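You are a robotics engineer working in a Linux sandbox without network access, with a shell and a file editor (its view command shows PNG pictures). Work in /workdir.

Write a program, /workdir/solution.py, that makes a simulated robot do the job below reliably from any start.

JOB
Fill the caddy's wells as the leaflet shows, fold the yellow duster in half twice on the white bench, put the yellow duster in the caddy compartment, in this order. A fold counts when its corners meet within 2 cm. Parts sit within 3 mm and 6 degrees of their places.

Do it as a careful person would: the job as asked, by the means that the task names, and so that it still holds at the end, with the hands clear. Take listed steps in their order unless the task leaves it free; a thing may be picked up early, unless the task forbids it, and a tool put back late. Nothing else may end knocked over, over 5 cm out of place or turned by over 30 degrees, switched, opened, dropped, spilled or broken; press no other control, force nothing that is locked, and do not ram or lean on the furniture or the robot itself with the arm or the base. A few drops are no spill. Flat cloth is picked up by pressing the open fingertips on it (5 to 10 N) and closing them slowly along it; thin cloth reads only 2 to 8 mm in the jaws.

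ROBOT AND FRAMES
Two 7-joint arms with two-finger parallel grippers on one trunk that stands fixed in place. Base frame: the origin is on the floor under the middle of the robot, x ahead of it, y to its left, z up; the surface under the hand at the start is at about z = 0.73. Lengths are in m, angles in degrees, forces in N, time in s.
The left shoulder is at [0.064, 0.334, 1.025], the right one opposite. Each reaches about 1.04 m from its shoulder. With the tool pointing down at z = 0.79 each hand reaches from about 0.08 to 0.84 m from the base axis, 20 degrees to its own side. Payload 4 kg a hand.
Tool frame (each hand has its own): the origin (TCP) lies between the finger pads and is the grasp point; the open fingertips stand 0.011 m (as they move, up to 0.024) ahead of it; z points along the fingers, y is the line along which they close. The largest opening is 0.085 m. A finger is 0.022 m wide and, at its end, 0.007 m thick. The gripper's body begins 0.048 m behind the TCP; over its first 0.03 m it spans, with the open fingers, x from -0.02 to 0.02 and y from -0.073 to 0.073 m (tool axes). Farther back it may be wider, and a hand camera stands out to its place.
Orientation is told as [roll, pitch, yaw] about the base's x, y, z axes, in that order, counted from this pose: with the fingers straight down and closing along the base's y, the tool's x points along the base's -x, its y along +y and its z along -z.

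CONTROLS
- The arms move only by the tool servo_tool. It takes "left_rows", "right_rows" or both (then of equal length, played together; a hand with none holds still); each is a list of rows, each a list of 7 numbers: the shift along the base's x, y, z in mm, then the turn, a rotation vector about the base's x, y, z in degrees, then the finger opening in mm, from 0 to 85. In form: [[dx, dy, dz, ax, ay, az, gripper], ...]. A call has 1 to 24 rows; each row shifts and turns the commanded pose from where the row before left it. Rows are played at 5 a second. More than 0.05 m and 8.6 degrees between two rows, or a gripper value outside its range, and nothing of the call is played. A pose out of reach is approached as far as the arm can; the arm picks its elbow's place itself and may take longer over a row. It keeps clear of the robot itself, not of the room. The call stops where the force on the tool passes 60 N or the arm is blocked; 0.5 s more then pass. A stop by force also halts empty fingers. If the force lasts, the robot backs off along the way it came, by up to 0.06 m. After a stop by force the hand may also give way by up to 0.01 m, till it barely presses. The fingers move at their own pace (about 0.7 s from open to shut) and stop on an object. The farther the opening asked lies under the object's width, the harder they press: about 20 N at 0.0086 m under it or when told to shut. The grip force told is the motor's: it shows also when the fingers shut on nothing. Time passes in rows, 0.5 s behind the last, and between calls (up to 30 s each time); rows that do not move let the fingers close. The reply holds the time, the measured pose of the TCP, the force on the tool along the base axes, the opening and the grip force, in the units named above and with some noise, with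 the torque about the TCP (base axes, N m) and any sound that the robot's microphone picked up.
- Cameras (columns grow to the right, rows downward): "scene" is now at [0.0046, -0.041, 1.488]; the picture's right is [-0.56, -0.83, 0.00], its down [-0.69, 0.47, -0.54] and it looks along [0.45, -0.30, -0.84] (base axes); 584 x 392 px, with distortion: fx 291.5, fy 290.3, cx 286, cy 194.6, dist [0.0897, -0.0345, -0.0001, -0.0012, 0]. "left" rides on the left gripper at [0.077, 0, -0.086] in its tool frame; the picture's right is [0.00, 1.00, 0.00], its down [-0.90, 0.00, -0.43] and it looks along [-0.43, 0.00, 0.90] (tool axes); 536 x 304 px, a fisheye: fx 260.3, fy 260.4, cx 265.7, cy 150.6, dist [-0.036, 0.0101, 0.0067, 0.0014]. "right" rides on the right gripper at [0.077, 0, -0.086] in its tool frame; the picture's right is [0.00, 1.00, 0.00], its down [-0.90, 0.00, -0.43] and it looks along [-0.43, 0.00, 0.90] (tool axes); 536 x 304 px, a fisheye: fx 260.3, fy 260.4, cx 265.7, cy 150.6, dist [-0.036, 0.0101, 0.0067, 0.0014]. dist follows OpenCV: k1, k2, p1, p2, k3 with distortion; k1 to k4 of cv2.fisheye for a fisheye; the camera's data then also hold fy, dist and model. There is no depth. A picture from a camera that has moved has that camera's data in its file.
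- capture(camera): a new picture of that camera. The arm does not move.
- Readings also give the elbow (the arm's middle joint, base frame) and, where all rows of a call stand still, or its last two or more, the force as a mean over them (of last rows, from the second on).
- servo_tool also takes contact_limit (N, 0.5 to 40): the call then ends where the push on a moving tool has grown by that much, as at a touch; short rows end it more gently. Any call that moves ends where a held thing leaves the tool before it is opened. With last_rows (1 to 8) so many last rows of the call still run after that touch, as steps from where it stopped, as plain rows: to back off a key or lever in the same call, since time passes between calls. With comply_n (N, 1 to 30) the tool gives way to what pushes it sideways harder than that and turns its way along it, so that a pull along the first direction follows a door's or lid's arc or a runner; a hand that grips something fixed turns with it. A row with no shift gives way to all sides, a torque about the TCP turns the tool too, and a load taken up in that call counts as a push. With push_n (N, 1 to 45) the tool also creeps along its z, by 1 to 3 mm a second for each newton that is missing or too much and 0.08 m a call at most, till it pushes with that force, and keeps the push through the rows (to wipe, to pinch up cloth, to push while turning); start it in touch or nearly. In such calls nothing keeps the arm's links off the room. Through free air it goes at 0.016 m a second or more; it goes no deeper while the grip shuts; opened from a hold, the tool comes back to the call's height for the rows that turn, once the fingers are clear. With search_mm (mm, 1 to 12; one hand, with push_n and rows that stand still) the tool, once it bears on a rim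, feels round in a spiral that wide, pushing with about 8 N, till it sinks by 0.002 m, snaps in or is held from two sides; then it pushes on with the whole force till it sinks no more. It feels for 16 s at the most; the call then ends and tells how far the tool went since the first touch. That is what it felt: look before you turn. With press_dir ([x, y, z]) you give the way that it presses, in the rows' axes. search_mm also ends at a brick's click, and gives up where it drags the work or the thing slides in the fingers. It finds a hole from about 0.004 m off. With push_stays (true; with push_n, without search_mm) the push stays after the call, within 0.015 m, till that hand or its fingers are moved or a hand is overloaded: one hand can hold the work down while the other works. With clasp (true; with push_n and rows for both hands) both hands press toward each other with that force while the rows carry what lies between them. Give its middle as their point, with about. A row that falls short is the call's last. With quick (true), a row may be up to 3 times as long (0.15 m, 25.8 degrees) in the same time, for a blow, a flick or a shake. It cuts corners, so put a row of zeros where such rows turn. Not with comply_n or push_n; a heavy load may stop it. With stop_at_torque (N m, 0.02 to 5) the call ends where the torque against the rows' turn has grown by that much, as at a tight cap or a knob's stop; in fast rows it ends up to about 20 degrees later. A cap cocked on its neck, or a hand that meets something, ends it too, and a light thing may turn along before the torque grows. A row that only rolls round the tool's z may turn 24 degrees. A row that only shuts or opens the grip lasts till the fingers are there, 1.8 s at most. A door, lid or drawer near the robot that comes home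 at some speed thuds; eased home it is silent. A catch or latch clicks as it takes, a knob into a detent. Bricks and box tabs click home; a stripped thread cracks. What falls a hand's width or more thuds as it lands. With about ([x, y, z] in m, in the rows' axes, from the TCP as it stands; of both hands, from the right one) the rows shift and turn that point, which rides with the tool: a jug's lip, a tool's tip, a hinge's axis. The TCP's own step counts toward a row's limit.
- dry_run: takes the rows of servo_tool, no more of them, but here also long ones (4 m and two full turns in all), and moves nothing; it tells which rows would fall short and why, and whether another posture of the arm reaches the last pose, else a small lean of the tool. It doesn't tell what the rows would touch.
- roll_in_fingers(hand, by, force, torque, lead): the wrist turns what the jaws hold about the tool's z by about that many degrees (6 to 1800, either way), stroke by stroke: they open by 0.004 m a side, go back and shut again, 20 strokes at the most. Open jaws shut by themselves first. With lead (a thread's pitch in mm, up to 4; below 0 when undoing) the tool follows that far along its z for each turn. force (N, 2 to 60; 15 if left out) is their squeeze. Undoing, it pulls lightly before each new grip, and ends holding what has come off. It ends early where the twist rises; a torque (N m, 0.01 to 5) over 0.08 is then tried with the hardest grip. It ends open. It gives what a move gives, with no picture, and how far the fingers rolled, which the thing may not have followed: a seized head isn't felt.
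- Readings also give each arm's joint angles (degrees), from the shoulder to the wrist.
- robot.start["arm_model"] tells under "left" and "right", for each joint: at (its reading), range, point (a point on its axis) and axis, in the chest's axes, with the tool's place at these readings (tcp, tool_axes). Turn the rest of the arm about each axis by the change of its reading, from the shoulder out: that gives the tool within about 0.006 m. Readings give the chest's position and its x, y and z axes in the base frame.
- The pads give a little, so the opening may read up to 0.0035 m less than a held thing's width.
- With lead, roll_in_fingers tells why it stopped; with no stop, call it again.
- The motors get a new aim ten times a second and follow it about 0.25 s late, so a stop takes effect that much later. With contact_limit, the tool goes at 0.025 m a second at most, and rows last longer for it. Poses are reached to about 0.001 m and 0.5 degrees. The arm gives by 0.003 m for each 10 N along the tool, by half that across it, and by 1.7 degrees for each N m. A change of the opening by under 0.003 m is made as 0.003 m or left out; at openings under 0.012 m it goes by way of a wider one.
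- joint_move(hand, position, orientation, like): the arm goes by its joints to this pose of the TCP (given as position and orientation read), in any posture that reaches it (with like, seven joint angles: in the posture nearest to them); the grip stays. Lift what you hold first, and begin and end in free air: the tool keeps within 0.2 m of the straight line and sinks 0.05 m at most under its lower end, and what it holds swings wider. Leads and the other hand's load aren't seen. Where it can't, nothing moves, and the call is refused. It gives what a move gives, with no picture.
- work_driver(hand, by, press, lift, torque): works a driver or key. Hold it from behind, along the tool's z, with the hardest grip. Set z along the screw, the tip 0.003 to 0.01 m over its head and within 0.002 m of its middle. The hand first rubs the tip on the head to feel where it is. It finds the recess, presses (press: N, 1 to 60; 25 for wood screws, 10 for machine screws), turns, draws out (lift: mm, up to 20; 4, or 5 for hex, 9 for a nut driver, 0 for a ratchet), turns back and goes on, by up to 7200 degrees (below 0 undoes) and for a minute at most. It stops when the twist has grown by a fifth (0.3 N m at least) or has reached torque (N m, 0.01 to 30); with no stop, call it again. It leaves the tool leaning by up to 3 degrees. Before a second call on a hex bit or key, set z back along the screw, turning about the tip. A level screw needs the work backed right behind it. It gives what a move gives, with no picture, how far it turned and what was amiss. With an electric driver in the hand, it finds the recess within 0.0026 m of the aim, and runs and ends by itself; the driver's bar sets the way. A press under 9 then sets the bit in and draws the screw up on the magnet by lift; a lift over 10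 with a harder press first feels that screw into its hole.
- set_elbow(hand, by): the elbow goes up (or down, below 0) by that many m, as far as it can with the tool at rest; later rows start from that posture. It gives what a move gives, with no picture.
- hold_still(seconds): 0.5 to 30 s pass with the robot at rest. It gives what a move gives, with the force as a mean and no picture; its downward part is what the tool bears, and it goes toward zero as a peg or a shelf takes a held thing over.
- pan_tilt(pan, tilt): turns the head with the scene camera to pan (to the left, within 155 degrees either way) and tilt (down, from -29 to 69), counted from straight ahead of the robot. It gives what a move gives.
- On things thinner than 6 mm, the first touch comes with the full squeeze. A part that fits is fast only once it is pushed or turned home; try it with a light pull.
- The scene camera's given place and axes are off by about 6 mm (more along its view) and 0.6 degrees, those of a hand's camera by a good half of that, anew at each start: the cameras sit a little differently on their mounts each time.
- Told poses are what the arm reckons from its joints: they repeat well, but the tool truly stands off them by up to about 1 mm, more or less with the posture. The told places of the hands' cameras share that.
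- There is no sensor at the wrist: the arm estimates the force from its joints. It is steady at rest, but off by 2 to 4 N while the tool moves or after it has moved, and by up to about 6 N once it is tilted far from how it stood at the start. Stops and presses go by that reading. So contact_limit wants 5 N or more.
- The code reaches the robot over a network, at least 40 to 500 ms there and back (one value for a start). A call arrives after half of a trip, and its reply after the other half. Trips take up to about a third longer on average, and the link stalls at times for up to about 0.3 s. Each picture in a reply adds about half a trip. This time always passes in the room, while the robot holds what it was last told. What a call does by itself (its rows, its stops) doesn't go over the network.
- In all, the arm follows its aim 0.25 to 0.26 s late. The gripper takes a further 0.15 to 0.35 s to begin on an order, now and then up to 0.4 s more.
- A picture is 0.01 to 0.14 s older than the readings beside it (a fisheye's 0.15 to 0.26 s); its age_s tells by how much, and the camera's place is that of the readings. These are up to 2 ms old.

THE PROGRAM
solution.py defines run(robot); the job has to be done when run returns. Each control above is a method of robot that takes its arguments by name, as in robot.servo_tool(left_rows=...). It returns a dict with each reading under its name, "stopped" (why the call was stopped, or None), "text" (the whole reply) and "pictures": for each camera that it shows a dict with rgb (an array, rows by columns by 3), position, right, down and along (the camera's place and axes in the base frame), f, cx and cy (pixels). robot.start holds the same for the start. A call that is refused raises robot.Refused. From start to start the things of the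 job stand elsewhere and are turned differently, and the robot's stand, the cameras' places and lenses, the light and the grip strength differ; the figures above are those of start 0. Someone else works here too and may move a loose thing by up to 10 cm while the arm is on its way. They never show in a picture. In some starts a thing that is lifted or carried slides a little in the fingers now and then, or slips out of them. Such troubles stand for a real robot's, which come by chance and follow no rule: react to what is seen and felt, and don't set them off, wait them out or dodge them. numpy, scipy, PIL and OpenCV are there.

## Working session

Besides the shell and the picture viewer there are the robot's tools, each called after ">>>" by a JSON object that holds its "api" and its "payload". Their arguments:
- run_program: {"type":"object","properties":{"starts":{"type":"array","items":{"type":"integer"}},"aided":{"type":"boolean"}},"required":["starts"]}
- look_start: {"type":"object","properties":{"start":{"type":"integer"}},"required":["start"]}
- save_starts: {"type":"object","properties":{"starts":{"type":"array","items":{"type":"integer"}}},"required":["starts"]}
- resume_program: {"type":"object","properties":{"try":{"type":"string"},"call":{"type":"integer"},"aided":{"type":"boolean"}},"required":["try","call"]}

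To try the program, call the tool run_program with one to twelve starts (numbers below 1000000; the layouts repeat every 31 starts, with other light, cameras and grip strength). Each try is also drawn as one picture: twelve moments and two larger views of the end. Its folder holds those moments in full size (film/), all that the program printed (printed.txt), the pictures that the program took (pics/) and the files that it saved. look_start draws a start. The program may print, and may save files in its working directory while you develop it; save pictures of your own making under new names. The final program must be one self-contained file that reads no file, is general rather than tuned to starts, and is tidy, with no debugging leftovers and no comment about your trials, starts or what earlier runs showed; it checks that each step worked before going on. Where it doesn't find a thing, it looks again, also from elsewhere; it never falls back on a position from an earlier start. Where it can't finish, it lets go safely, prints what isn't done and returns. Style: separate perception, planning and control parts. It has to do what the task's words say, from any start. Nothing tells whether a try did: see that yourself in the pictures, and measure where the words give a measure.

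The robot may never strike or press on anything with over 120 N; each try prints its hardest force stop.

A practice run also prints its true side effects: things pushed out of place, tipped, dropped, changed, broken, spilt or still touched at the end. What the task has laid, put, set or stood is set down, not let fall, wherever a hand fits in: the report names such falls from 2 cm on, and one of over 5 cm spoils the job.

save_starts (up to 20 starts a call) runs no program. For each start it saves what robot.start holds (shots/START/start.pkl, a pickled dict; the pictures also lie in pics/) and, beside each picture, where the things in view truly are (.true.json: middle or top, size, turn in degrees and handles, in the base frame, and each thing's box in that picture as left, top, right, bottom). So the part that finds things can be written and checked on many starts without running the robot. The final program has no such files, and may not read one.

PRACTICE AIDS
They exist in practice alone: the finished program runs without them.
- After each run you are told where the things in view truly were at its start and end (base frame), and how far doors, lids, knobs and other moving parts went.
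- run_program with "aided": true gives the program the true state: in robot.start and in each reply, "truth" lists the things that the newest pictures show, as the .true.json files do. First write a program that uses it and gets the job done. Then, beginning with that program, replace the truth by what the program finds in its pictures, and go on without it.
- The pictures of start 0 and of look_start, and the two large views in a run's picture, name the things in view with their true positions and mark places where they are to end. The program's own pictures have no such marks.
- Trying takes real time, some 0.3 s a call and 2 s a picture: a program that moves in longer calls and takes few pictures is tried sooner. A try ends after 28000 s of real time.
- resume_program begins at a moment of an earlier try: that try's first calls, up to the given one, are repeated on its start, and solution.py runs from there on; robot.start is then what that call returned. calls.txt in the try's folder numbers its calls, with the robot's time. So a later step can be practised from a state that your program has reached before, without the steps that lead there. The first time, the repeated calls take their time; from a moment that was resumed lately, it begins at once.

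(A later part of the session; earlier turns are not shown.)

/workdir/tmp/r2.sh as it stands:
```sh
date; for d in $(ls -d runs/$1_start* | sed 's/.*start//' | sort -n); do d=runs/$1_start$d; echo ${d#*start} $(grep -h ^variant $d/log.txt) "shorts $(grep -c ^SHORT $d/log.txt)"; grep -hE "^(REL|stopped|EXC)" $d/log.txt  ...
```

>>> {"api": "run_program", "payload": {"starts": [8,39,70,101,132,163], "aided": true}}

```text
start 8: the program ran to its end; ended at 184 s after 109 calls; force stops 0; side effects: none; picture: runs/022_start8/film.png
truly, at the start (base frame, m): wooden caddy middle [0.442, 0.046, 0.752], turned -43.0 degrees; green wax pot middle [0.493, 0.245, 0.761], turned 19.0 degrees; orange polish bottle middle [0.665, 0.098, 0.777], turned -71.0 degrees; blue polish bottle middle [0.572, 0.162, 0.777], turned 158.0 degrees; white swab tube middle [0.482, 0.335, 0.764], turned 97.0 degrees; red buffing brush middle [0.431, 0.304, 0.766], turned -33.0 degrees; yellow duster middle [0.684, -0.133, 0.73], its own corners [[0.501, -0.131, 0.731], [0.674, -0.31, 0.731], [0.857, -0.137, 0.731], [0.684, 0.041, 0.731]], 100% lying open; white bench top [0.653, 0.049, 0.73], turned -45.0 degrees; caddy compartment top [0.424, 0.027, 0.745], turned -43.0 degrees; polishing project board middle [0.471, 0.077, 0.734], turned -43.0 degrees; polishing kit leaflet middle [0.766, 0.204, 0.863], turned -45.0 degrees
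truly, at the end (base frame, m): wooden caddy middle [0.442, 0.046, 0.752], turned -43.0 degrees; green wax pot middle [0.493, 0.245, 0.761], turned 19.0 degrees; orange polish bottle middle [0.665, 0.098, 0.777], turned -71.0 degrees; blue polish bottle middle [0.572, 0.162, 0.777], turned 158.0 degrees; white swab tube middle [0.482, 0.335, 0.764], turned 97.0 degrees; red buffing brush middle [0.431, 0.304, 0.766], turned -33.0 degrees; yellow duster middle [0.405, 0.058, 0.761], its own corners [[0.396, 0.073, 0.747], [0.403, 0.113, 0.745], [0.338, 0.039, 0.747], [0.333, 0.04, 0.746]], 28% lying open; white bench top [0.653, 0.049, 0.73], turned -45.0 degrees; caddy compartment top [0.424, 0.027, 0.745], turned -43.0 degrees; polishing project board middle [0.471, 0.077, 0.734], turned -43.0 degrees; door lever middle [0.503, 0.66, 1.021], turned to -0.0 degrees (shut 0.0, open 40.0); polishing kit leaflet middle [0.766, 0.204, 0.863], turned -45.0 degrees; light switch rocker middle [0.731, 0.377, 1.193], turned to 7.0 degrees (shut -7.0, open 7.0); door middle [0.298, 0.864, 0.999], turned to 0.0 degrees (shut 0.0, open 100.0)
truly, parts that move: door lever turns from 0 (shut) to 40 (open) degrees: -0 at the start, -0 to -0 on the way, -0 at the end; door turns from 0 (shut) to 100 (open) degrees: 0 at the start, 0 to 0 on the way, 0 at the end; light switch rocker turns from -7 (shut) to 7 (open) degrees: 7 at the start, 7 to 7 on the way, 7 at the end

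start 39: the program ran to its end; ended at 182 s after 110 calls; force stops 0; side effects: none; picture: runs/022_start39/film.png
truly, at the start (base frame, m): wooden caddy middle [0.442, 0.046, 0.752], turned -43.0 degrees; green wax pot middle [0.493, 0.245, 0.761], turned 19.0 degrees; orange polish bottle middle [0.665, 0.098, 0.777], turned -71.0 degrees; blue polish bottle middle [0.572, 0.162, 0.777], turned 158.0 degrees; white swab tube middle [0.482, 0.335, 0.764], turned 97.0 degrees; red buffing brush middle [0.431, 0.304, 0.766], turned -33.0 degrees; yellow duster middle [0.684, -0.133, 0.73], its own corners [[0.501, -0.131, 0.731], [0.674, -0.31, 0.731], [0.857, -0.137, 0.731], [0.684, 0.041, 0.731]], 100% lying open; white bench top [0.653, 0.049, 0.73], turned -45.0 degrees; caddy compartment top [0.424, 0.027, 0.745], turned -43.0 degrees; polishing kit leaflet middle [0.766, 0.204, 0.863], turned -45.0 degrees; polishing project board middle [0.471, 0.077, 0.734], turned -43.0 degrees; door lever middle [0.503, 0.66, 1.021], turned to -0.0 degrees (shut 0.0, open 40.0)
truly, at the end (base frame, m): wooden caddy middle [0.441, 0.046, 0.752], turned -43.0 degrees; green wax pot middle [0.493, 0.245, 0.761], turned 19.0 degrees; orange polish bottle middle [0.665, 0.098, 0.777], turned -71.0 degrees; blue polish bottle middle [0.572, 0.162, 0.777], turned 158.0 degrees; white swab tube middle [0.482, 0.335, 0.764], turned 97.0 degrees; red buffing brush middle [0.431, 0.304, 0.766], turned -33.0 degrees; yellow duster middle [0.423, 0.035, 0.749], its own corners [[0.333, 0.026, 0.746], [0.344, 0.02, 0.747], [0.349, 0.022, 0.749], [0.341, 0.034, 0.746]], 27% lying open; white bench top [0.653, 0.049, 0.73], turned -45.0 degrees; caddy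 compartment top [0.423, 0.027, 0.745], turned -43.0 degrees; polishing project board middle [0.471, 0.077, 0.734], turned -43.0 degrees; door lever middle [0.503, 0.66, 1.021], turned to -0.0 degrees (shut 0.0, open 40.0); polishing kit leaflet middle [0.766, 0.204, 0.863], turned -45.0 degrees; light switch rocker middle [0.731, 0.377, 1.193], turned to 7.0 degrees (shut -7.0, open 7.0); door middle [0.298, 0.864, 0.999], turned to 0.0 degrees (shut 0.0, open 100.0)
truly, parts that move: door lever turns from 0 (shut) to 40 (open) degrees: -0 at the start, -0 to -0 on the way, -0 at the end; door turns from 0 (shut) to 100 (open) degrees: 0 at the start, 0 to 0 on the way, 0 at the end; light switch rocker turns from -7 (shut) to 7 (open) degrees: 7 at the start, 7 to 7 on the way, 7 at the end

start 70: the program ran to its end; ended at 218 s after 115 calls; force stops 0; side effects: none; picture: runs/022_start70/film.png
truly, at the start (base frame, m): wooden caddy middle [0.442, 0.046, 0.752], turned -43.0 degrees; green wax pot middle [0.493, 0.245, 0.761], turned 19.0 degrees; orange polish bottle middle [0.665, 0.098, 0.777], turned -71.0 degrees; blue polish bottle middle [0.572, 0.162, 0.777], turned 158.0 degrees; white swab tube middle [0.482, 0.335, 0.764], turned 97.0 degrees; red buffing brush middle [0.431, 0.304, 0.766], turned -33.0 degrees; yellow duster middle [0.684, -0.133, 0.73], its own corners [[0.501, -0.131, 0.731], [0.674, -0.31, 0.731], [0.857, -0.137, 0.731], [0.684, 0.041, 0.731]], 100% lying open; white bench top [0.653, 0.049, 0.73], turned -45.0 degrees; caddy compartment top [0.424, 0.027, 0.745], turned -43.0 degrees; polishing kit leaflet middle [0.766, 0.204, 0.863], turned -45.0 degrees; polishing project board middle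 [0.471, 0.077, 0.734], turned -43.0 degrees; door lever middle [0.503, 0.66, 1.021], turned to -0.0 degrees (shut 0.0, open 40.0)
truly, at the end (base frame, m): wooden caddy middle [0.442, 0.046, 0.752], turned -43.0 degrees; green wax pot middle [0.493, 0.245, 0.761], turned 19.0 degrees; orange polish bottle middle [0.665, 0.098, 0.777], turned -71.0 degrees; blue polish bottle middle [0.572, 0.162, 0.777], turned 158.0 degrees; white swab tube middle [0.482, 0.335, 0.764], turned 97.0 degrees; red buffing brush middle [0.431, 0.304, 0.766], turned -33.0 degrees; yellow duster middle [0.681, -0.258, 0.733], its own corners [[0.546, -0.214, 0.731], [0.724, -0.383, 0.751], [0.735, -0.376, 0.731], [0.555, -0.212, 0.731]], 51% lying open; white bench top [0.653, 0.049, 0.73], turned -45.0 degrees; caddy compartment top [0.424, 0.027, 0.745], turned -43.0 degrees; door lever middle [0.503, 0.66, 1.021], turned to -0.0 degrees (shut 0.0, open 40.0); primer can middle [1.021, -0.007, 0.809], turned -60.0 degrees; silicone tub middle [1.134, -0.149, 0.78], turned -31.0 degrees; light switch rocker middle [0.731, 0.377, 1.193], turned to 7.0 degrees (shut -7.0, open 7.0); polishing project board middle [0.471, 0.077, 0.734], turned -43.0 degrees; door middle [0.298, 0.864, 0.999], turned to 0.0 degrees (shut 0.0, open 100.0)
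truly, parts that move: door lever turns from 0 (shut) to 40 (open) degrees: -0 at the start, -0 to -0 on the way, -0 at the end; door turns from 0 (shut) to 100 (open) degrees: 0 at the start, 0 to 0 on the way, 0 at the end; light switch rocker turns from -7 (shut) to 7 (open) degrees: 7 at the start, 7 to 7 on the way, 7 at the end

start 101: the program ran to its end; ended at 247 s after 126 calls; force stops 0; side effects: none; picture: runs/022_start101/film.png
truly, at the start (base frame, m): wooden caddy middle [0.442, 0.046, 0.752], turned -43.0 degrees; green wax pot middle [0.493, 0.245, 0.761], turned 19.0 degrees; orange polish bottle middle [0.665, 0.098, 0.777], turned -71.0 degrees; blue polish bottle middle [0.572, 0.162, 0.777], turned 158.0 degrees; white swab tube middle [0.482, 0.335, 0.764], turned 97.0 degrees; red buffing brush middle [0.431, 0.304, 0.766], turned -33.0 degrees; yellow duster middle [0.684, -0.133, 0.73], its own corners [[0.501, -0.131, 0.731], [0.674, -0.31, 0.731], [0.857, -0.137, 0.731], [0.684, 0.041, 0.731]], 100% lying open; white bench top [0.653, 0.049, 0.73], turned -45.0 degrees; caddy compartment top [0.424, 0.027, 0.745], turned -43.0 degrees; polishing project board middle [0.471, 0.077, 0.734], turned -43.0 degrees; polishing kit leaflet middle [0.766, 0.204, 0.863], turned -45.0 degrees; door lever middle [0.503, 0.66, 1.021], turned to -0.0 degrees (shut 0.0, open 40.0)
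truly, at the end (base frame, m): wooden caddy middle [0.436, 0.053, 0.752], turned -46.0 degrees; green wax pot middle [0.495, 0.249, 0.761], turned 18.0 degrees; orange polish bottle middle [0.664, 0.098, 0.777], turned -72.0 degrees; blue polish bottle middle [0.572, 0.165, 0.777], turned 157.0 degrees; white swab tube middle [0.482, 0.335, 0.764], turned 97.0 degrees; red buffing brush middle [0.431, 0.304, 0.766], turned -33.0 degrees; yellow duster middle [0.403, 0.027, 0.748], its own corners [[0.318, 0.026, 0.746], [0.32, 0.034, 0.748], [0.327, 0.023, 0.755], [0.324, 0.037, 0.746]], 27% lying open; white bench top [0.653, 0.049, 0.73], turned -45.0 degrees; caddy compartment top [0.417, 0.035, 0.745], turned -46.0 degrees; polishing project board middle [0.469, 0.082, 0.734], turned -44.0 degrees; door lever middle [0.503, 0.66, 1.021], turned to -0.0 degrees (shut 0.0, open 40.0); polishing kit leaflet middle [0.766, 0.204, 0.863], turned -45.0 degrees; light switch rocker middle [0.731, 0.377, 1.193], turned to 7.0 degrees (shut -7.0, open 7.0); door middle [0.298, 0.864, 0.999], turned to 0.0 degrees (shut 0.0, open 100.0)
truly, parts that move: door lever turns from 0 (shut) to 40 (open) degrees: -0 at the start, -0 to -0 on the way, -0 at the end; door turns from 0 (shut) to 100 (open) degrees: 0 at the start, 0 to 0 on the way, 0 at the end; light switch rocker turns from -7 (shut) to 7 (open) degrees: 7 at the start, 7 to 7 on the way, 7 at the end

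start 132: the program ran to its end; ended at 195 s after 111 calls; force stops 0; side effects: none; picture: runs/022_start132/film.png
truly, at the start (base frame, m): wooden caddy middle [0.442, 0.046, 0.752], turned -43.0 degrees; green wax pot middle [0.493, 0.245, 0.761], turned 19.0 degrees; orange polish bottle middle [0.665, 0.098, 0.777], turned -71.0 degrees; blue polish bottle middle [0.572, 0.162, 0.777], turned 158.0 degrees; white swab tube middle [0.482, 0.335, 0.764], turned 97.0 degrees; red buffing brush middle [0.431, 0.304, 0.766], turned -33.0 degrees; yellow duster middle [0.684, -0.133, 0.73], its own corners [[0.501, -0.131, 0.731], [0.674, -0.31, 0.731], [0.857, -0.137, 0.731], [0.684, 0.041, 0.731]], 100% lying open; white bench top [0.653, 0.049, 0.73], turned -45.0 degrees; caddy compartment top [0.424, 0.027, 0.745], turned -43.0 degrees; polishing project board middle [0.471, 0.077, 0.734], turned -43.0 degrees; polishing kit leaflet middle [0.766, 0.204, 0.863], turned -45.0 degrees; door lever middle [0.502, 0.66, 1.021], turned to -0.0 degrees (shut 0.0, open 40.0)
truly, at the end (base frame, m): wooden caddy middle [0.441, 0.047, 0.752], turned -43.0 degrees; green wax pot middle [0.493, 0.245, 0.761], turned 19.0 degrees; orange polish bottle middle [0.665, 0.098, 0.777], turned -71.0 degrees; blue polish bottle middle [0.572, 0.162, 0.777], turned 158.0 degrees; white swab tube middle [0.482, 0.335, 0.764], turned 97.0 degrees; red buffing brush middle [0.431, 0.304, 0.766], turned -33.0 degrees; yellow duster middle [0.523, -0.108, 0.739], its own corners [[0.458, -0.125, 0.74], [0.459, -0.109, 0.75], [0.471, -0.103, 0.778], [0.473, -0.121, 0.731]], 23% lying open; white bench top [0.653, 0.049, 0.73], turned -45.0 degrees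; caddy compartment top [0.423, 0.028, 0.745], turned -43.0 degrees; polishing project board middle [0.471, 0.078, 0.734], turned -43.0 degrees; door lever middle [0.502, 0.66, 1.021], turned to -0.0 degrees (shut 0.0, open 40.0); polishing kit leaflet middle [0.766, 0.204, 0.863], turned -45.0 degrees; light switch rocker middle [0.731, 0.377, 1.193], turned to 7.0 degrees (shut -7.0, open 7.0); door middle [0.298, 0.864, 0.999], turned to 0.0 degrees (shut 0.0, open 100.0)
truly, parts that move: door lever turns from 0 (shut) to 40 (open) degrees: -0 at the start, -0 to -0 on the way, -0 at the end; door turns from 0 (shut) to 100 (open) degrees: 0 at the start, 0 to 0 on the way, 0 at the end; light switch rocker turns from -7 (shut) to 7 (open) degrees: 7 at the start, 7 to 7 on the way, 7 at the end

start 163: the program ran to its end; ended at 198 s after 108 calls; force stops 0; side effects: none; picture: runs/022_start163/film.png
truly, at the start (base frame, m): wooden caddy middle [0.442, 0.046, 0.752], turned -43.0 degrees; green wax pot middle [0.493, 0.245, 0.761], turned 19.0 degrees; orange polish bottle middle [0.665, 0.098, 0.777], turned -71.0 degrees; blue polish bottle middle [0.572, 0.162, 0.777], turned 158.0 degrees; white swab tube middle [0.482, 0.335, 0.764], turned 97.0 degrees; red buffing brush middle [0.431, 0.304, 0.766], turned -33.0 degrees; yellow duster middle [0.684, -0.133, 0.73], its own corners [[0.501, -0.131, 0.731], [0.674, -0.31, 0.731], [0.857, -0.137, 0.731], [0.684, 0.041, 0.731]], 100% lying open; white bench top [0.653, 0.049, 0.73], turned -45.0 degrees; caddy compartment top [0.424, 0.027, 0.745], turned -43.0 degrees; polishing kit leaflet middle [0.766, 0.204, 0.863], turned -45.0 degrees; polishing project board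 middle [0.471, 0.077, 0.734], turned -43.0 degrees; door lever middle [0.503, 0.66, 1.021], turned to -0.0 degrees (shut 0.0, open 40.0)
truly, at the end (base frame, m): wooden caddy middle [0.433, 0.06, 0.752], turned -46.0 degrees; green wax pot middle [0.496, 0.253, 0.761], turned 17.0 degrees; orange polish bottle middle [0.662, 0.099, 0.777], turned -73.0 degrees; blue polish bottle middle [0.571, 0.167, 0.777], turned 156.0 degrees; white swab tube middle [0.482, 0.335, 0.764], turned 97.0 degrees; red buffing brush middle [0.431, 0.304, 0.766], turned -33.0 degrees; yellow duster middle [0.502, -0.103, 0.74], its own corners [[0.447, -0.122, 0.736], [0.441, -0.1, 0.763], [0.442, -0.085, 0.775], [0.462, -0.112, 0.731]], 24% lying open; white bench top [0.653, 0.049, 0.73], turned -45.0 degrees; caddy compartment top [0.414, 0.042, 0.745], turned -46.0 degrees; polishing project board middle [0.467, 0.086, 0.734], turned -45.0 degrees; door lever middle [0.503, 0.66, 1.021], turned to -0.0 degrees (shut 0.0, open 40.0); polishing kit leaflet middle [0.766, 0.204, 0.863], turned -45.0 degrees; light switch rocker middle [0.731, 0.377, 1.193], turned to 7.0 degrees (shut -7.0, open 7.0); door middle [0.298, 0.864, 0.999], turned to 0.0 degrees (shut 0.0, open 100.0)
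truly, parts that move: door lever turns from 0 (shut) to 40 (open) degrees: -0 at the start, -0 to -0 on the way, -0 at the end; door turns from 0 (shut) to 100 (open) degrees: 0 at the start, 0 to 0 on the way, 0 at the end; light switch rocker turns from -7 (shut) to 7 (open) degrees: 7 at the start, 7 to 7 on the way, 7 at the end
```

```bash
cd /workdir; bash tmp/r2.sh 022
```

```text
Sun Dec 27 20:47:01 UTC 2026
8 variant 0.0004 0.001 8 0.035 shorts 0
  flanks [110. 104. 107. 112.]
  fold1 (-265 -54 2) (-264 -305 3) (-259 -303 1) (-258 -59 1) max 250 top 13
  w -1 0.0004 2.8 7 other end moved [-1.  1.] own [18. 18.]
  un (-259 -13 1) (-264 -262 3) (-255 -268 1) (-252 -25 3) max 255 top 17
  w 1 0.001 3.6 28 other end moved [-1.  0.] own [ 2. 14.]
  fold2 (-258 2 1) (-257 -1 19) (-250 -19 27) (-255 -18 1) max 35 top 29
  stroked (-262 8 2) (-255 23 34) (-247 21 30) (-256 13 1) max 36 top 34
  pinched3 (-263 10 2) (-257 23 35) (-248 19 27) (-257 13 1) max 36 top 35
  w3 2.0 6
  hang3 (-164 201 21) (-129 223 16) (-230 339 11) (-231 303 2) max 153 top 125
  down3 (-164 198 17) (-132 222 15) (-230 216 19) (-233 220 16) max 101 top 60
  end (-165 199 17) (-132 222 15) (-230 216 17) (-233 220 16) max 101 top 59
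39 variant 0.001 0.0015 8 0.045 shorts 0
  flanks [112. 104. 109. 112.]
  fold1 (-264 -57 2) (-265 -306 3) (-260 -302 1) (-259 -58 1) max 250 top 13
  w -1 0.001 3.3 9 other end moved [-1.  0.] own [18.  6.]
  un (-260 -14 1) (-260 -264 3) (-253 -266 1) (-253 -17 1) max 252 top 19
  w 1 0.0015 4.0 37 other end moved [-1. -1.] own [ 5. 11.]
  fold2 (-265 6 2) (-260 11 2) (-254 -2 16) (-255 3 1) max 20 top 33
  stroked (-267 12 1) (-262 12 3) (-257 15 10) (-255 9 1) max 14 top 32
  pinched3 (-266 13 1) (-261 12 4) (-255 12 8) (-255 13 0) max 13 top 36
  w3 11.9 32
  hang3 (-246 296 5) (-239 300 22) (-233 303 26) (-234 291 5) max 26 top 134
  down3 (-243 210 16) (-239 198 17) (-233 195 19) (-231 209 16) max 18 top 48
  end (-243 210 16) (-239 198 17) (-234 196 19) (-231 210 16) max 17 top 34
70 variant 0.0015 0.0004 8 0.055 shorts 0
  flanks [111. 101. 108. 112.]
  flanks [111. 104. 107. 110.]
  fold1 (-267 -53 2) (-264 -303 3) (-257 -303 1) (-259 -58 1) max 250 top 13
  w -1 0.0015 2.1 17 other end moved [ 1. 10.] own [19. 12.]
  un (-260 -21 1) (-261 -271 3) (-250 -281 1) (-261 -33 1) max 260 top 23
  w 1 0.0004 2.5 19 other end moved [-3. -4.] own [23. 13.]
  un (-265 -70 1) (-257 -317 13) (-243 -322 1) (-260 -76 1) max 253 top 23
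  w 1 0.002 2.1 41 other end moved [-2. -2.] own [18. 10.]
  un (-262 -110 1) (-255 -356 21) (-243 -359 1) (-254 -115 1) max 249 top 23
EXC t) for h, t in part.items()}, **options)) |               ~~~~~~~~~~~~~~~~~~~~~^^^^^^^^^^^^^^^^^^^^^^^^^^^
101 variant 0.001 0.0004 16 0.035 shorts 1
  flanks [110.  99. 107. 112.]
  flanks [109. 103. 105. 112.]
  fold1 (-264 -55 1) (-264 -305 3) (-261 -302 1) (-253 -57 1) max 250 top 12
  w -1 0.001 3.1 11 other end moved [-3. -1.] own [15. 19.]
  un (-253 4 1) (-263 -243 3) (-260 -243 1) (-243 -1 1) max 248 top 18
  w 1 0.0004 3.6 35 other end moved [-4. -4.] own [3. 7.]
  fold2 (-258 12 1) (-252 11 6) (-249 -4 21) (-249 6 1) max 27 top 21
stopped fell short
  stroked (-257 37 12) (-248 37 27) (-242 37 54) (-245 32 10) max 45 top 54
  pinched3 (-257 37 11) (-251 37 27) (-248 9 48) (-247 33 10) max 47 top 48
  w3 3.6 14
  hang3 (-255 294 1) (-246 298 1) (-249 320 10) (-243 289 1) max 32 top 129
  down3 (-252 221 16) (-246 225 18) (-249 212 25) (-241 224 16) max 17 top 41
  end (-253 221 16) (-246 225 18) (-249 212 25) (-241 224 16) max 17 top 30
132 variant 0.0015 0.001 16 0.045 shorts 0
  flanks [109. 105. 107. 111.]
  fold1 (-265 -56 1) (-265 -306 3) (-262 -303 1) (-256 -58 1) max 250 top 13
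  w -1 0.0015 3.2 4 other end moved [-4.  1.] own [14. 18.]
  un (-261 -8 1) (-265 -257 3) (-260 -258 1) (-251 -13 1) max 250 top 15
  w 1 0.001 3.6 31 other end moved [-3. -2.] own [2. 9.]
  fold2 (-263 3 1) (-255 4 5) (-249 -13 22) (-254 -5 1) max 30 top 22
  stroked (-261 15 10) (-249 25 20) (-235 25 52) (-245 6 1) max 55 top 52
  pinched3 (-261 15 10) (-249 25 20) (-236 20 49) (-247 7 1) max 51 top 49
  w3 0.0 25
  hang3 (-261 15 10) (-249 25 20) (-236 21 48) (-247 7 1) max 50 top 48
  down3 (-261 15 10) (-249 25 20) (-236 21 48) (-247 7 1) max 50 top 48
  end (-261 15 10) (-249 25 20) (-236 21 48) (-247 7 1) max 50 top 48
163 variant 0.0004 0.0015 16 0.028 shorts 0
  flanks [111. 104. 107. 111.]
  fold1 (-266 -57 1) (-264 -306 3) (-260 -304 1) (-255 -59 1) max 250 top 13
  w -1 0.0004 2.8 10 other end moved [-6. -4.] own [6. 7.]
  un (-262 6 1) (-256 -245 3) (-250 -247 1) (-250 1 1) max 253 top 15
  w 1 0.0015 3.7 38 other end moved [-2. -3.] own [1. 8.]
  fold2 (-264 13 1) (-257 15 13) (-251 -4 25) (-255 6 1) max 32 top 25
  stroked (-267 25 6) (-255 45 34) (-241 59 49) (-249 23 1) max 61 top 49
  pinched3 (-267 25 6) (-255 45 33) (-244 54 46) (-249 21 0) max 57 top 46
  w3 0.0 30
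  hang3 (-267 25 6) (-255 45 33) (-244 54 45) (-249 21 1) max 55 top 45
  down3 (-267 25 6) (-255 45 33) (-244 54 45) (-249 21 1) max 55 top 45
  end (-267 25 6) (-255 45 33) (-244 54 45) (-249 21 1) max 55 top 45
```

```bash
cd /workdir && wc -l exp/*.py && ls runs | tail -12
```

```text
  226 exp/b2.py
   39 exp/base.py
   27 exp/e1.py
   32 exp/e10.py
   40 exp/e11.py
   20 exp/e12.py
   14 exp/e13.py
   16 exp/e14.py
   31 exp/e15.py
   22 exp/e16.py
   19 exp/e17.py
   12 exp/e18.py
   38 exp/e19.py
   32 exp/e2.py
   15 exp/e3.py
   30 exp/e4.py
   17 exp/e5.py
   24 exp/e6.py
   38 exp/e7.py
   39 exp/e8.py
   38 exp/e9.py
  218 exp/lib.py
  987 total
020_start132
020_start163
020_start39
020_start70
020_start8
021_start8
022_start101
022_start132
022_start163
022_start39
022_start70
022_start8
```

```bash
cd /workdir && cat exp/lib.py
```

```text
import os, time
from collections import namedtuple
import cv2
import numpy as np
from scipy.spatial.transform import Rotation

START=int(os.getcwd().split('start')[-1].split('_')[0]) if 'start' in os.getcwd() else 0
LOG=open('log.txt','w')
def log(*a):
    with np.printoptions(precision=3,suppress=True,linewidth=200): print(*a,file=LOG,flush=True)
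def truth(o): return {t['name']:t for t in o.get('truth',[])}

HANDS = ("left", "right")
UP = np.array([0.0, 0.0, 1.0])
SHOULDER = {"left": np.array([0.06, 0.33, 1.025]), "right": np.array([0.06, -0.33, 1.025])}
WRIST_BACK = 0.31
STRETCH = (0.28, 0.703)
Pose = namedtuple("Pose", "p R")
def unit(v):
    v = np.asarray(v, float); return v / np.linalg.norm(v)
def flat(v): return np.array([v[0], v[1], 0.0])
def wrap(a): return (a + np.pi) % (2 * np.pi) - np.pi
def turn(v): return Rotation.from_rotvec(v).as_matrix()
def turn_vector(R): return Rotation.from_matrix(R).as_rotvec()
def heading(v): return np.arctan2(v[1], v[0])
def along(a): return np.array([np.cos(a), np.sin(a), 0.0])
def tool_frame(side, tilt=0.0):
    x = unit(flat(side)); y = np.cross(-UP, x); t = np.radians(tilt)
    return np.column_stack([x * np.cos(t) + UP * np.sin(t), y, x * np.sin(t) - UP * np.cos(t)])
def swing_twist(R):
    axis = np.cross(-UP, R[:, 2]); size = np.linalg.norm(axis)
    swing = axis / size * np.arctan2(size, -R[2, 2]) if size > 1e-9 else axis
    return swing, heading(turn(-swing) @ R[:, 0])
def fingertip(w): return np.sqrt(0.0575**2 - (w / 2 - 0.0057)**2) - 0.033
def wrist(hand, pose): return pose.p - WRIST_BACK * pose.R[:, 2] - SHOULDER[hand]
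def in_reach(hand, pose): return STRETCH[0] <= np.linalg.norm(wrist(hand, pose)) <= STRETCH[1]
def wrist_roll(hand, pose): return wrap(swing_twist(pose.R)[1] - heading(wrist(hand, pose)))
def within_reach(hand, point, R, local):
    """The pose that puts a tool point on a world point, leaning no more than the reach asks."""
    pose = Pose(point - R @ local, R)
    arm = wrist(hand, pose)
    axis = unit(np.cross(-R[:, 2], -arm)) * (1 if np.linalg.norm(arm) > STRETCH[1] else -1)
    for lean in np.radians(np.arange(0, 60, 0.5)):
        Q = turn(axis * lean) @ R
        pose = Pose(point - Q @ local, Q)
        if in_reach(hand, pose): break
    return pose
def hand_points(w):
    P = []
    for sx in (-1, 1):
        for sy in (-1, 1):
            t = fingertip(w)
            P += [(0.011*sx, (w/2+0.007)*sy, t), (0.011*sx, (w/2+0.013)*sy, t-0.012), (0.014*sx, (w/2+0.028)*sy, t-0.045),
                  (0.02*sx, (0.055+w*0.21)*sy, -0.048), (0.02*sx, (0.055+w*0.21)*sy, -0.085), (0.038*sx, 0.043*sy, -0.09), (0.04*sx, 0.04*sy, -0.15), (0.04*sx, 0.04*sy, -0.35)]
        P += [(0.105, 0.025*sx, -0.075), (0.06, 0.025*sx, -0.06), (0.105, 0.025*sx, -0.125)]
    return np.array(P)

class Rig:
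    def __init__(self, robot):
        self.robot = robot
        self.read(robot.start)
        self.aim = dict(self.pose)
        self.opening = {h: min(0.085, self.width(h)) if self.width(h) > 0.012 else 0.0 for h in HANDS}
    def read(self, reply):
        self.reply = reply
        self.pose = {h: Pose(np.array(reply[h + "_position"]),
                             Rotation.from_euler("xyz", reply[h + "_orientation"], degrees=True).as_matrix() @ np.diag([-1.0, 1, -1])) for h in HANDS}
    def width(self, h): return self.reply[h + "_gripper_width"]
    def say(s, t, ns=HANDS):
        for n in ns: log(t,n,'t',s.reply['time'],'p',s.pose[n].p,'err',(s.pose[n].p-s.aim[n].p)*1000,'w',s.width(n),'gf',s.reply[n+'_gripper_force'],'f',s.reply[n+'_ft_force'],'tq',s.reply[n+'_torque'],'q',np.round(s.reply[n+'_joint angles']).astype(int))
    def wait(self, seconds): self.read(self.robot.hold_still(seconds=seconds))
    def rows(self, hand, track):
        rows, last = [], self.aim[hand]
        for pose, opening in track:
            rows.append([*((pose.p - last.p) * 1000).tolist(), *np.degrees(turn_vector(pose.R @ last.R.T)).tolist(), float(opening * 1000)])
            last = pose
        return rows
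    def play(self, tracks, **options):
        count = len(next(iter(tracks.values())))
        for first in range(0, count, 24):
            part = {h: track[first:first + 24] for h, track in tracks.items()}
            self.read(self.robot.servo_tool(**{h + "_rows": self.rows(h, t) for h, t in part.items()}, **options))
            for h, t in part.items(): self.aim[h], self.opening[h] = t[-1]
            stopped = self.reply["stopped"]
            if not stopped and "push_n" not in options and self.astray(tracks):
                self.wait(0.5)
                if self.astray(tracks): stopped = "fell short"; self.say('SHORT', tracks)
            if stopped:
                log('stopped', stopped[:120]); self.aim.update({h: self.pose[h] for h in tracks})
                return stopped
    def astray(self, hands): return any(np.linalg.norm(self.pose[h].p - self.aim[h].p) > 0.009 for h in hands)
    def between(self, hand, goal):
        start = self.aim[hand]
        (s0, t0), (s1, t1) = swing_twist(start.R), swing_twist(goal.R)
        joint = np.radians(self.reply[hand + "_joint angles"][6]) * (-1 if hand == "left" else 1)
        roll = joint + wrap(wrist_roll(hand, start) - joint)
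        twist = wrist_roll(hand, goal) - roll + wrap(heading(wrist(hand, goal)) - heading(wrist(hand, start)))
        if abs(wrap(twist)) < 0.4: twist = wrap(twist)
        at = lambda u: Pose(start.p + (goal.p - start.p) * u, turn(s0 + (s1 - s0) * u) @ tool_frame(along(t0 + twist * u)))
        return at, np.linalg.norm(goal.p - start.p), np.degrees(np.hypot(np.linalg.norm(s1 - s0), twist))
    def move(self, goals, step=0.04, opening=None, **options):
        ways = {h: self.between(h, g) for h, g in goals.items()}
        count = int(max(max(d / step, a / 7.5) for _, d, a in ways.values())) + 1
        shares = [*(np.arange(1, count + 1) / count), 1.0]
        return self.play({h: [(at(u), self.opening[h] if opening is None else opening) for u in shares] for h, (at, _, _) in ways.items()}, **options)
    def shift(self, hands, by, **k): return self.move({h: Pose(self.aim[h].p + by, self.aim[h].R) for h in hands}, **k)
    def grip(self, hands, opening, rows=3, **options): return self.play({h: [(self.aim[h], opening)] * rows for h in hands}, **options)
    def settle(self, hands):
        self.wait(0.5); self.aim.update({h: self.pose[h] for h in hands})

Pinch = namedtuple("Pinch", "anchor inward R width step pin")
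def pinch_pose(g, w, lift=0.0):
    R = turn(np.cross(g.inward, UP) * np.arctan(g.step / (w + 0.007))) @ g.R
    edge = -0.011 * np.sign(g.R[2, 0]) if abs(g.R[2, 0]) > 0.03 else 0.0
    return Pose(g.anchor + UP * lift - R @ [edge, g.pin * np.sign(R[:, 1] @ g.inward) * w / 2, fingertip(w)], R)
def plan_pinch(hand, anchor, inward, width, step=0.0, prefer=None, tilt0=0, pin=1):
    """prefer: side toward which the wrist should lean by tilt0"""
    best = None
    for sign in (1, -1):
        side = np.cross(UP, inward) * sign
        want = -tilt0 * np.sign(side @ prefer) if prefer is not None else 0
        for tilt in np.arange(-35, 51, 1.0):
            g = Pinch(anchor, inward, tool_frame(side, tilt), width, step, pin); pose = pinch_pose(g, width)
            roll = abs(np.degrees(wrist_roll(hand, pose)))
            if in_reach(hand, pose) and roll < 150:
                cost = abs(tilt - want) + roll * 0.1
                if best is None or cost < best[0]: best = cost, g, tilt
    log('pinch', hand, best and best[2])
    return best[1]
def pinch(rig, grips, force=6, last=0.012):
    hands = list(grips)
    rig.move({h: pinch_pose(g, g.width, 0.05) for h, g in grips.items()}, opening=grips[hands[0]].width)
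    rig.settle(hands)
    rig.move({h: pinch_pose(g, g.width, 0.004) for h, g in grips.items()}, step=0.012)
    rig.settle(hands)
    rig.move({h: pinch_pose(g, g.width, 0.003) for h, g in grips.items()})
    rig.grip(hands, grips[hands[0]].width, 6, push_n=force, press_dir=[0, 0, -1])
    sink = {}
    for h, g in grips.items():
        sink[h] = rig.pose[h].p[2] - pinch_pose(g, g.width).p[2] - 0.0003 * force
        rig.aim[h] = pinch_pose(g, g.width, sink[h])
    rig.say('pressed', hands); log('sink', sink)
    w0 = grips[hands[0]].width
    widths = np.linspace(w0, last, int(round((w0 - last) / 0.007)) + 1)
    for a, b in zip(widths, widths[1:]):
        rig.play({h: [(pinch_pose(g, b, sink[h]), a), (pinch_pose(g, b, sink[h]), b)] for h, g in grips.items()})
    rig.say('gathered', hands)
    free = {h: Pose(pinch_pose(g, last, sink[h] + 0.0003 * force + 0.001).p + g.pin * g.inward * last / 2, pinch_pose(g, last).R) for h, g in grips.items()}
    if rig.play({h: [(free[h], last), (free[h], 0.0), (free[h], 0.0)] for h in hands}): rig.play({h: [(free[h], 0.0), (free[h], 0.0)] for h in hands})
    for _ in range(5):
        before = [rig.width(h) for h in hands]; rig.wait(1.0)
        if np.allclose(before, [rig.width(h) for h in hands], atol=0.0003): break
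    rig.say('firm', hands)
    return {h: (rig.aim[h].R.T @ (g.anchor - rig.aim[h].p), rig.aim[h].R) for h, g in grips.items()}
def carry(rig, holds, way, step=0.012, floor=0.734):
    """way: list of {hand: (point, turn vector)}; the first is where the hands are"""
    tracks = {h: [] for h in holds}
    for a, b in zip(way, way[1:]):
        count = int(max(max(np.linalg.norm(b[h][0] - a[h][0]) / step, np.degrees(np.linalg.norm(b[h][1] - a[h][1])) / 4) for h in holds)) + 1
        for u in np.arange(1, count + 1) / count:
            for h, (local, R) in holds.items():
                pose = within_reach(h, a[h][0] + (b[h][0] - a[h][0]) * u, turn(a[h][1] + (b[h][1] - a[h][1]) * u) @ R, local)
                low = (hand_points(0.02)[[i for i in range(38) if hand_points(0.02)[i][2]<0]] @ pose.R[2]).min() + pose.p[2]
                tracks[h].append((Pose(pose.p + UP * max(0, floor - low), pose.R), 0.0))
    return rig.play(tracks)
def lean_of(R, d): return np.arctan2(-R[:, 2] @ d, -R[2, 2])
def fold_way(grips, holds, targets, d, lean, low=0.012, arch=0.75):
    way = []
    for s, z, l in [(0, 0, 0), (0.05, 0.25, 0), (0.25, 0.8, 0.25), (0.5, 1, 0.6), (0.75, 0.72, 0.9), (0.92, 0.32, 1), (1, 0, 1)]:
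        way.append({})
        for h, g in grips.items():
            span = targets[h] - g.anchor
            way[-1][h] = (g.anchor + span * s + UP * (z * arch * np.linalg.norm(span) / 2 + low * s), np.cross(UP, d) * (np.radians(lean) - lean_of(holds[h][1], d)) * l)
    return way
def ridge_way(grips, steps):
    """steps: (middle point, height, turn about the vertical, lean vector)"""
    m = np.mean([g.anchor for g in grips.values()], axis=0); way = []
    for xy, z, a, lean in steps:
        xy = m if xy is None else xy
        way.append({h: (np.r_[xy[:2], m[2] + z] + turn(UP * a) @ (g.anchor - m + unit(g.anchor - m) * (0.002 if z > 0 else 0)),
                        turn_vector(turn(np.cross(UP, lean)) @ turn(UP * a))) for h, g in grips.items()})
    return way
def unpinch(T, grips, sink=-0.002):
    T.move({h: pinch_pose(g, 0.0, sink) for h, g in grips.items()})
    T.play({h: [(pinch_pose(g, x, sink), x) for x in np.linspace(0.008, min(0.085, g.width + 0.012), 12)] for h, g in grips.items()})
    T.shift(list(grips), UP * 0.04)
def fold_one(T, L, c, w=0.036, F=6):
    Z = np.zeros(3)
    for n in range(3):
        c[:, 2] = 0.731
        pl, pr = (c[0] + c[3]) / 2, (c[1] + c[2]) / 2; e = unit(pr - pl); d = np.cross(UP, e)
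        grips = {'left': Pinch(pl + e * 0.016, d, tool_frame(e, 8), w, 0, 0), 'right': Pinch(pr - e * 0.016, d, tool_frame(e, 10), w, 0, 0)}
        if n == 0: T.move({h: pinch_pose(g, w, 0.17) for h, g in grips.items()})
        H = pinch(T, grips, F); c1 = L.rel('pinched', 'right', False)
        fl = np.array([abs((c1[k] - grips[h].anchor) @ d) * 1000 for h, k in (('left', 0), ('left', 3), ('right', 1), ('right', 2))])
        log('REL flanks', fl.round())
        if abs(fl[::2] - fl[1::2]).max() < 9: break
        unpinch(T, grips); c = L.rel('un', 'right', False)
    a = wrap(heading(-L.lf) - heading(e)); y = -0.18
    carry(T, H, ridge_way(grips, [(None, 0, 0, Z), (None, 0.02, 0, Z)]), step=0.004)
    carry(T, H, ridge_way(grips, [(None, 0.02, 0, Z), (None, 0.10, 0, Z), (L.B(-0.335, y), 0.10, a, Z), (L.B(-0.335, y), 0.05, a, Z), (L.B(-0.26, y), 0.04, a, Z), (L.B(-0.19, y), 0.015, a, Z), (L.B(-0.155, y), 0.006, a, Z)]))
    T.grip(HANDS, 0.022); T.shift(HANDS, L.fw * 0.02 + UP * 0.004, step=0.008); T.shift(HANDS, UP * 0.1, step=0.02)
    T.move({'left': Pose(np.array([0.36, 0.42, 1.0]), tool_frame(along(-0.5)))})
    return L.rel('fold1', 'right')
class Lab:
    def __init__(s, robot):
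        s.r = robot; s.tr = truth(robot.start); b = s.tr['white bench']; s.o = np.array(b['top'])
        s.fw = along(np.radians(b['yaw'] + 90)); s.lf = np.cross(UP, s.fw)
    def B(s, x, y): return s.o + s.fw * x + s.lf * y
    def rel(s, tag, cam='left', show=True):
        d = truth(s.r.capture(camera=cam)).get('yellow duster')
        if not d: log('REL', tag, 'not seen'); return
        c0 = np.array(d['own_corners']); c = (c0 - s.o) @ np.array([s.fw, s.lf, UP]).T * 1000; D = np.linalg.norm(c[:, None] - c[None], axis=2)
        log('REL' if show else 'rel', tag, ' '.join('(%d %d %d)' % tuple(np.round(x)) for x in c), 'max', round(D.max()), 'top', round(d['top_z'] * 1000 - 730)); return c0
def run(robot):
    try: run2(robot)
    except Exception as x:
        import traceback; log('EXC', traceback.format_exc()[-400:].replace('\n', ' | '))
```

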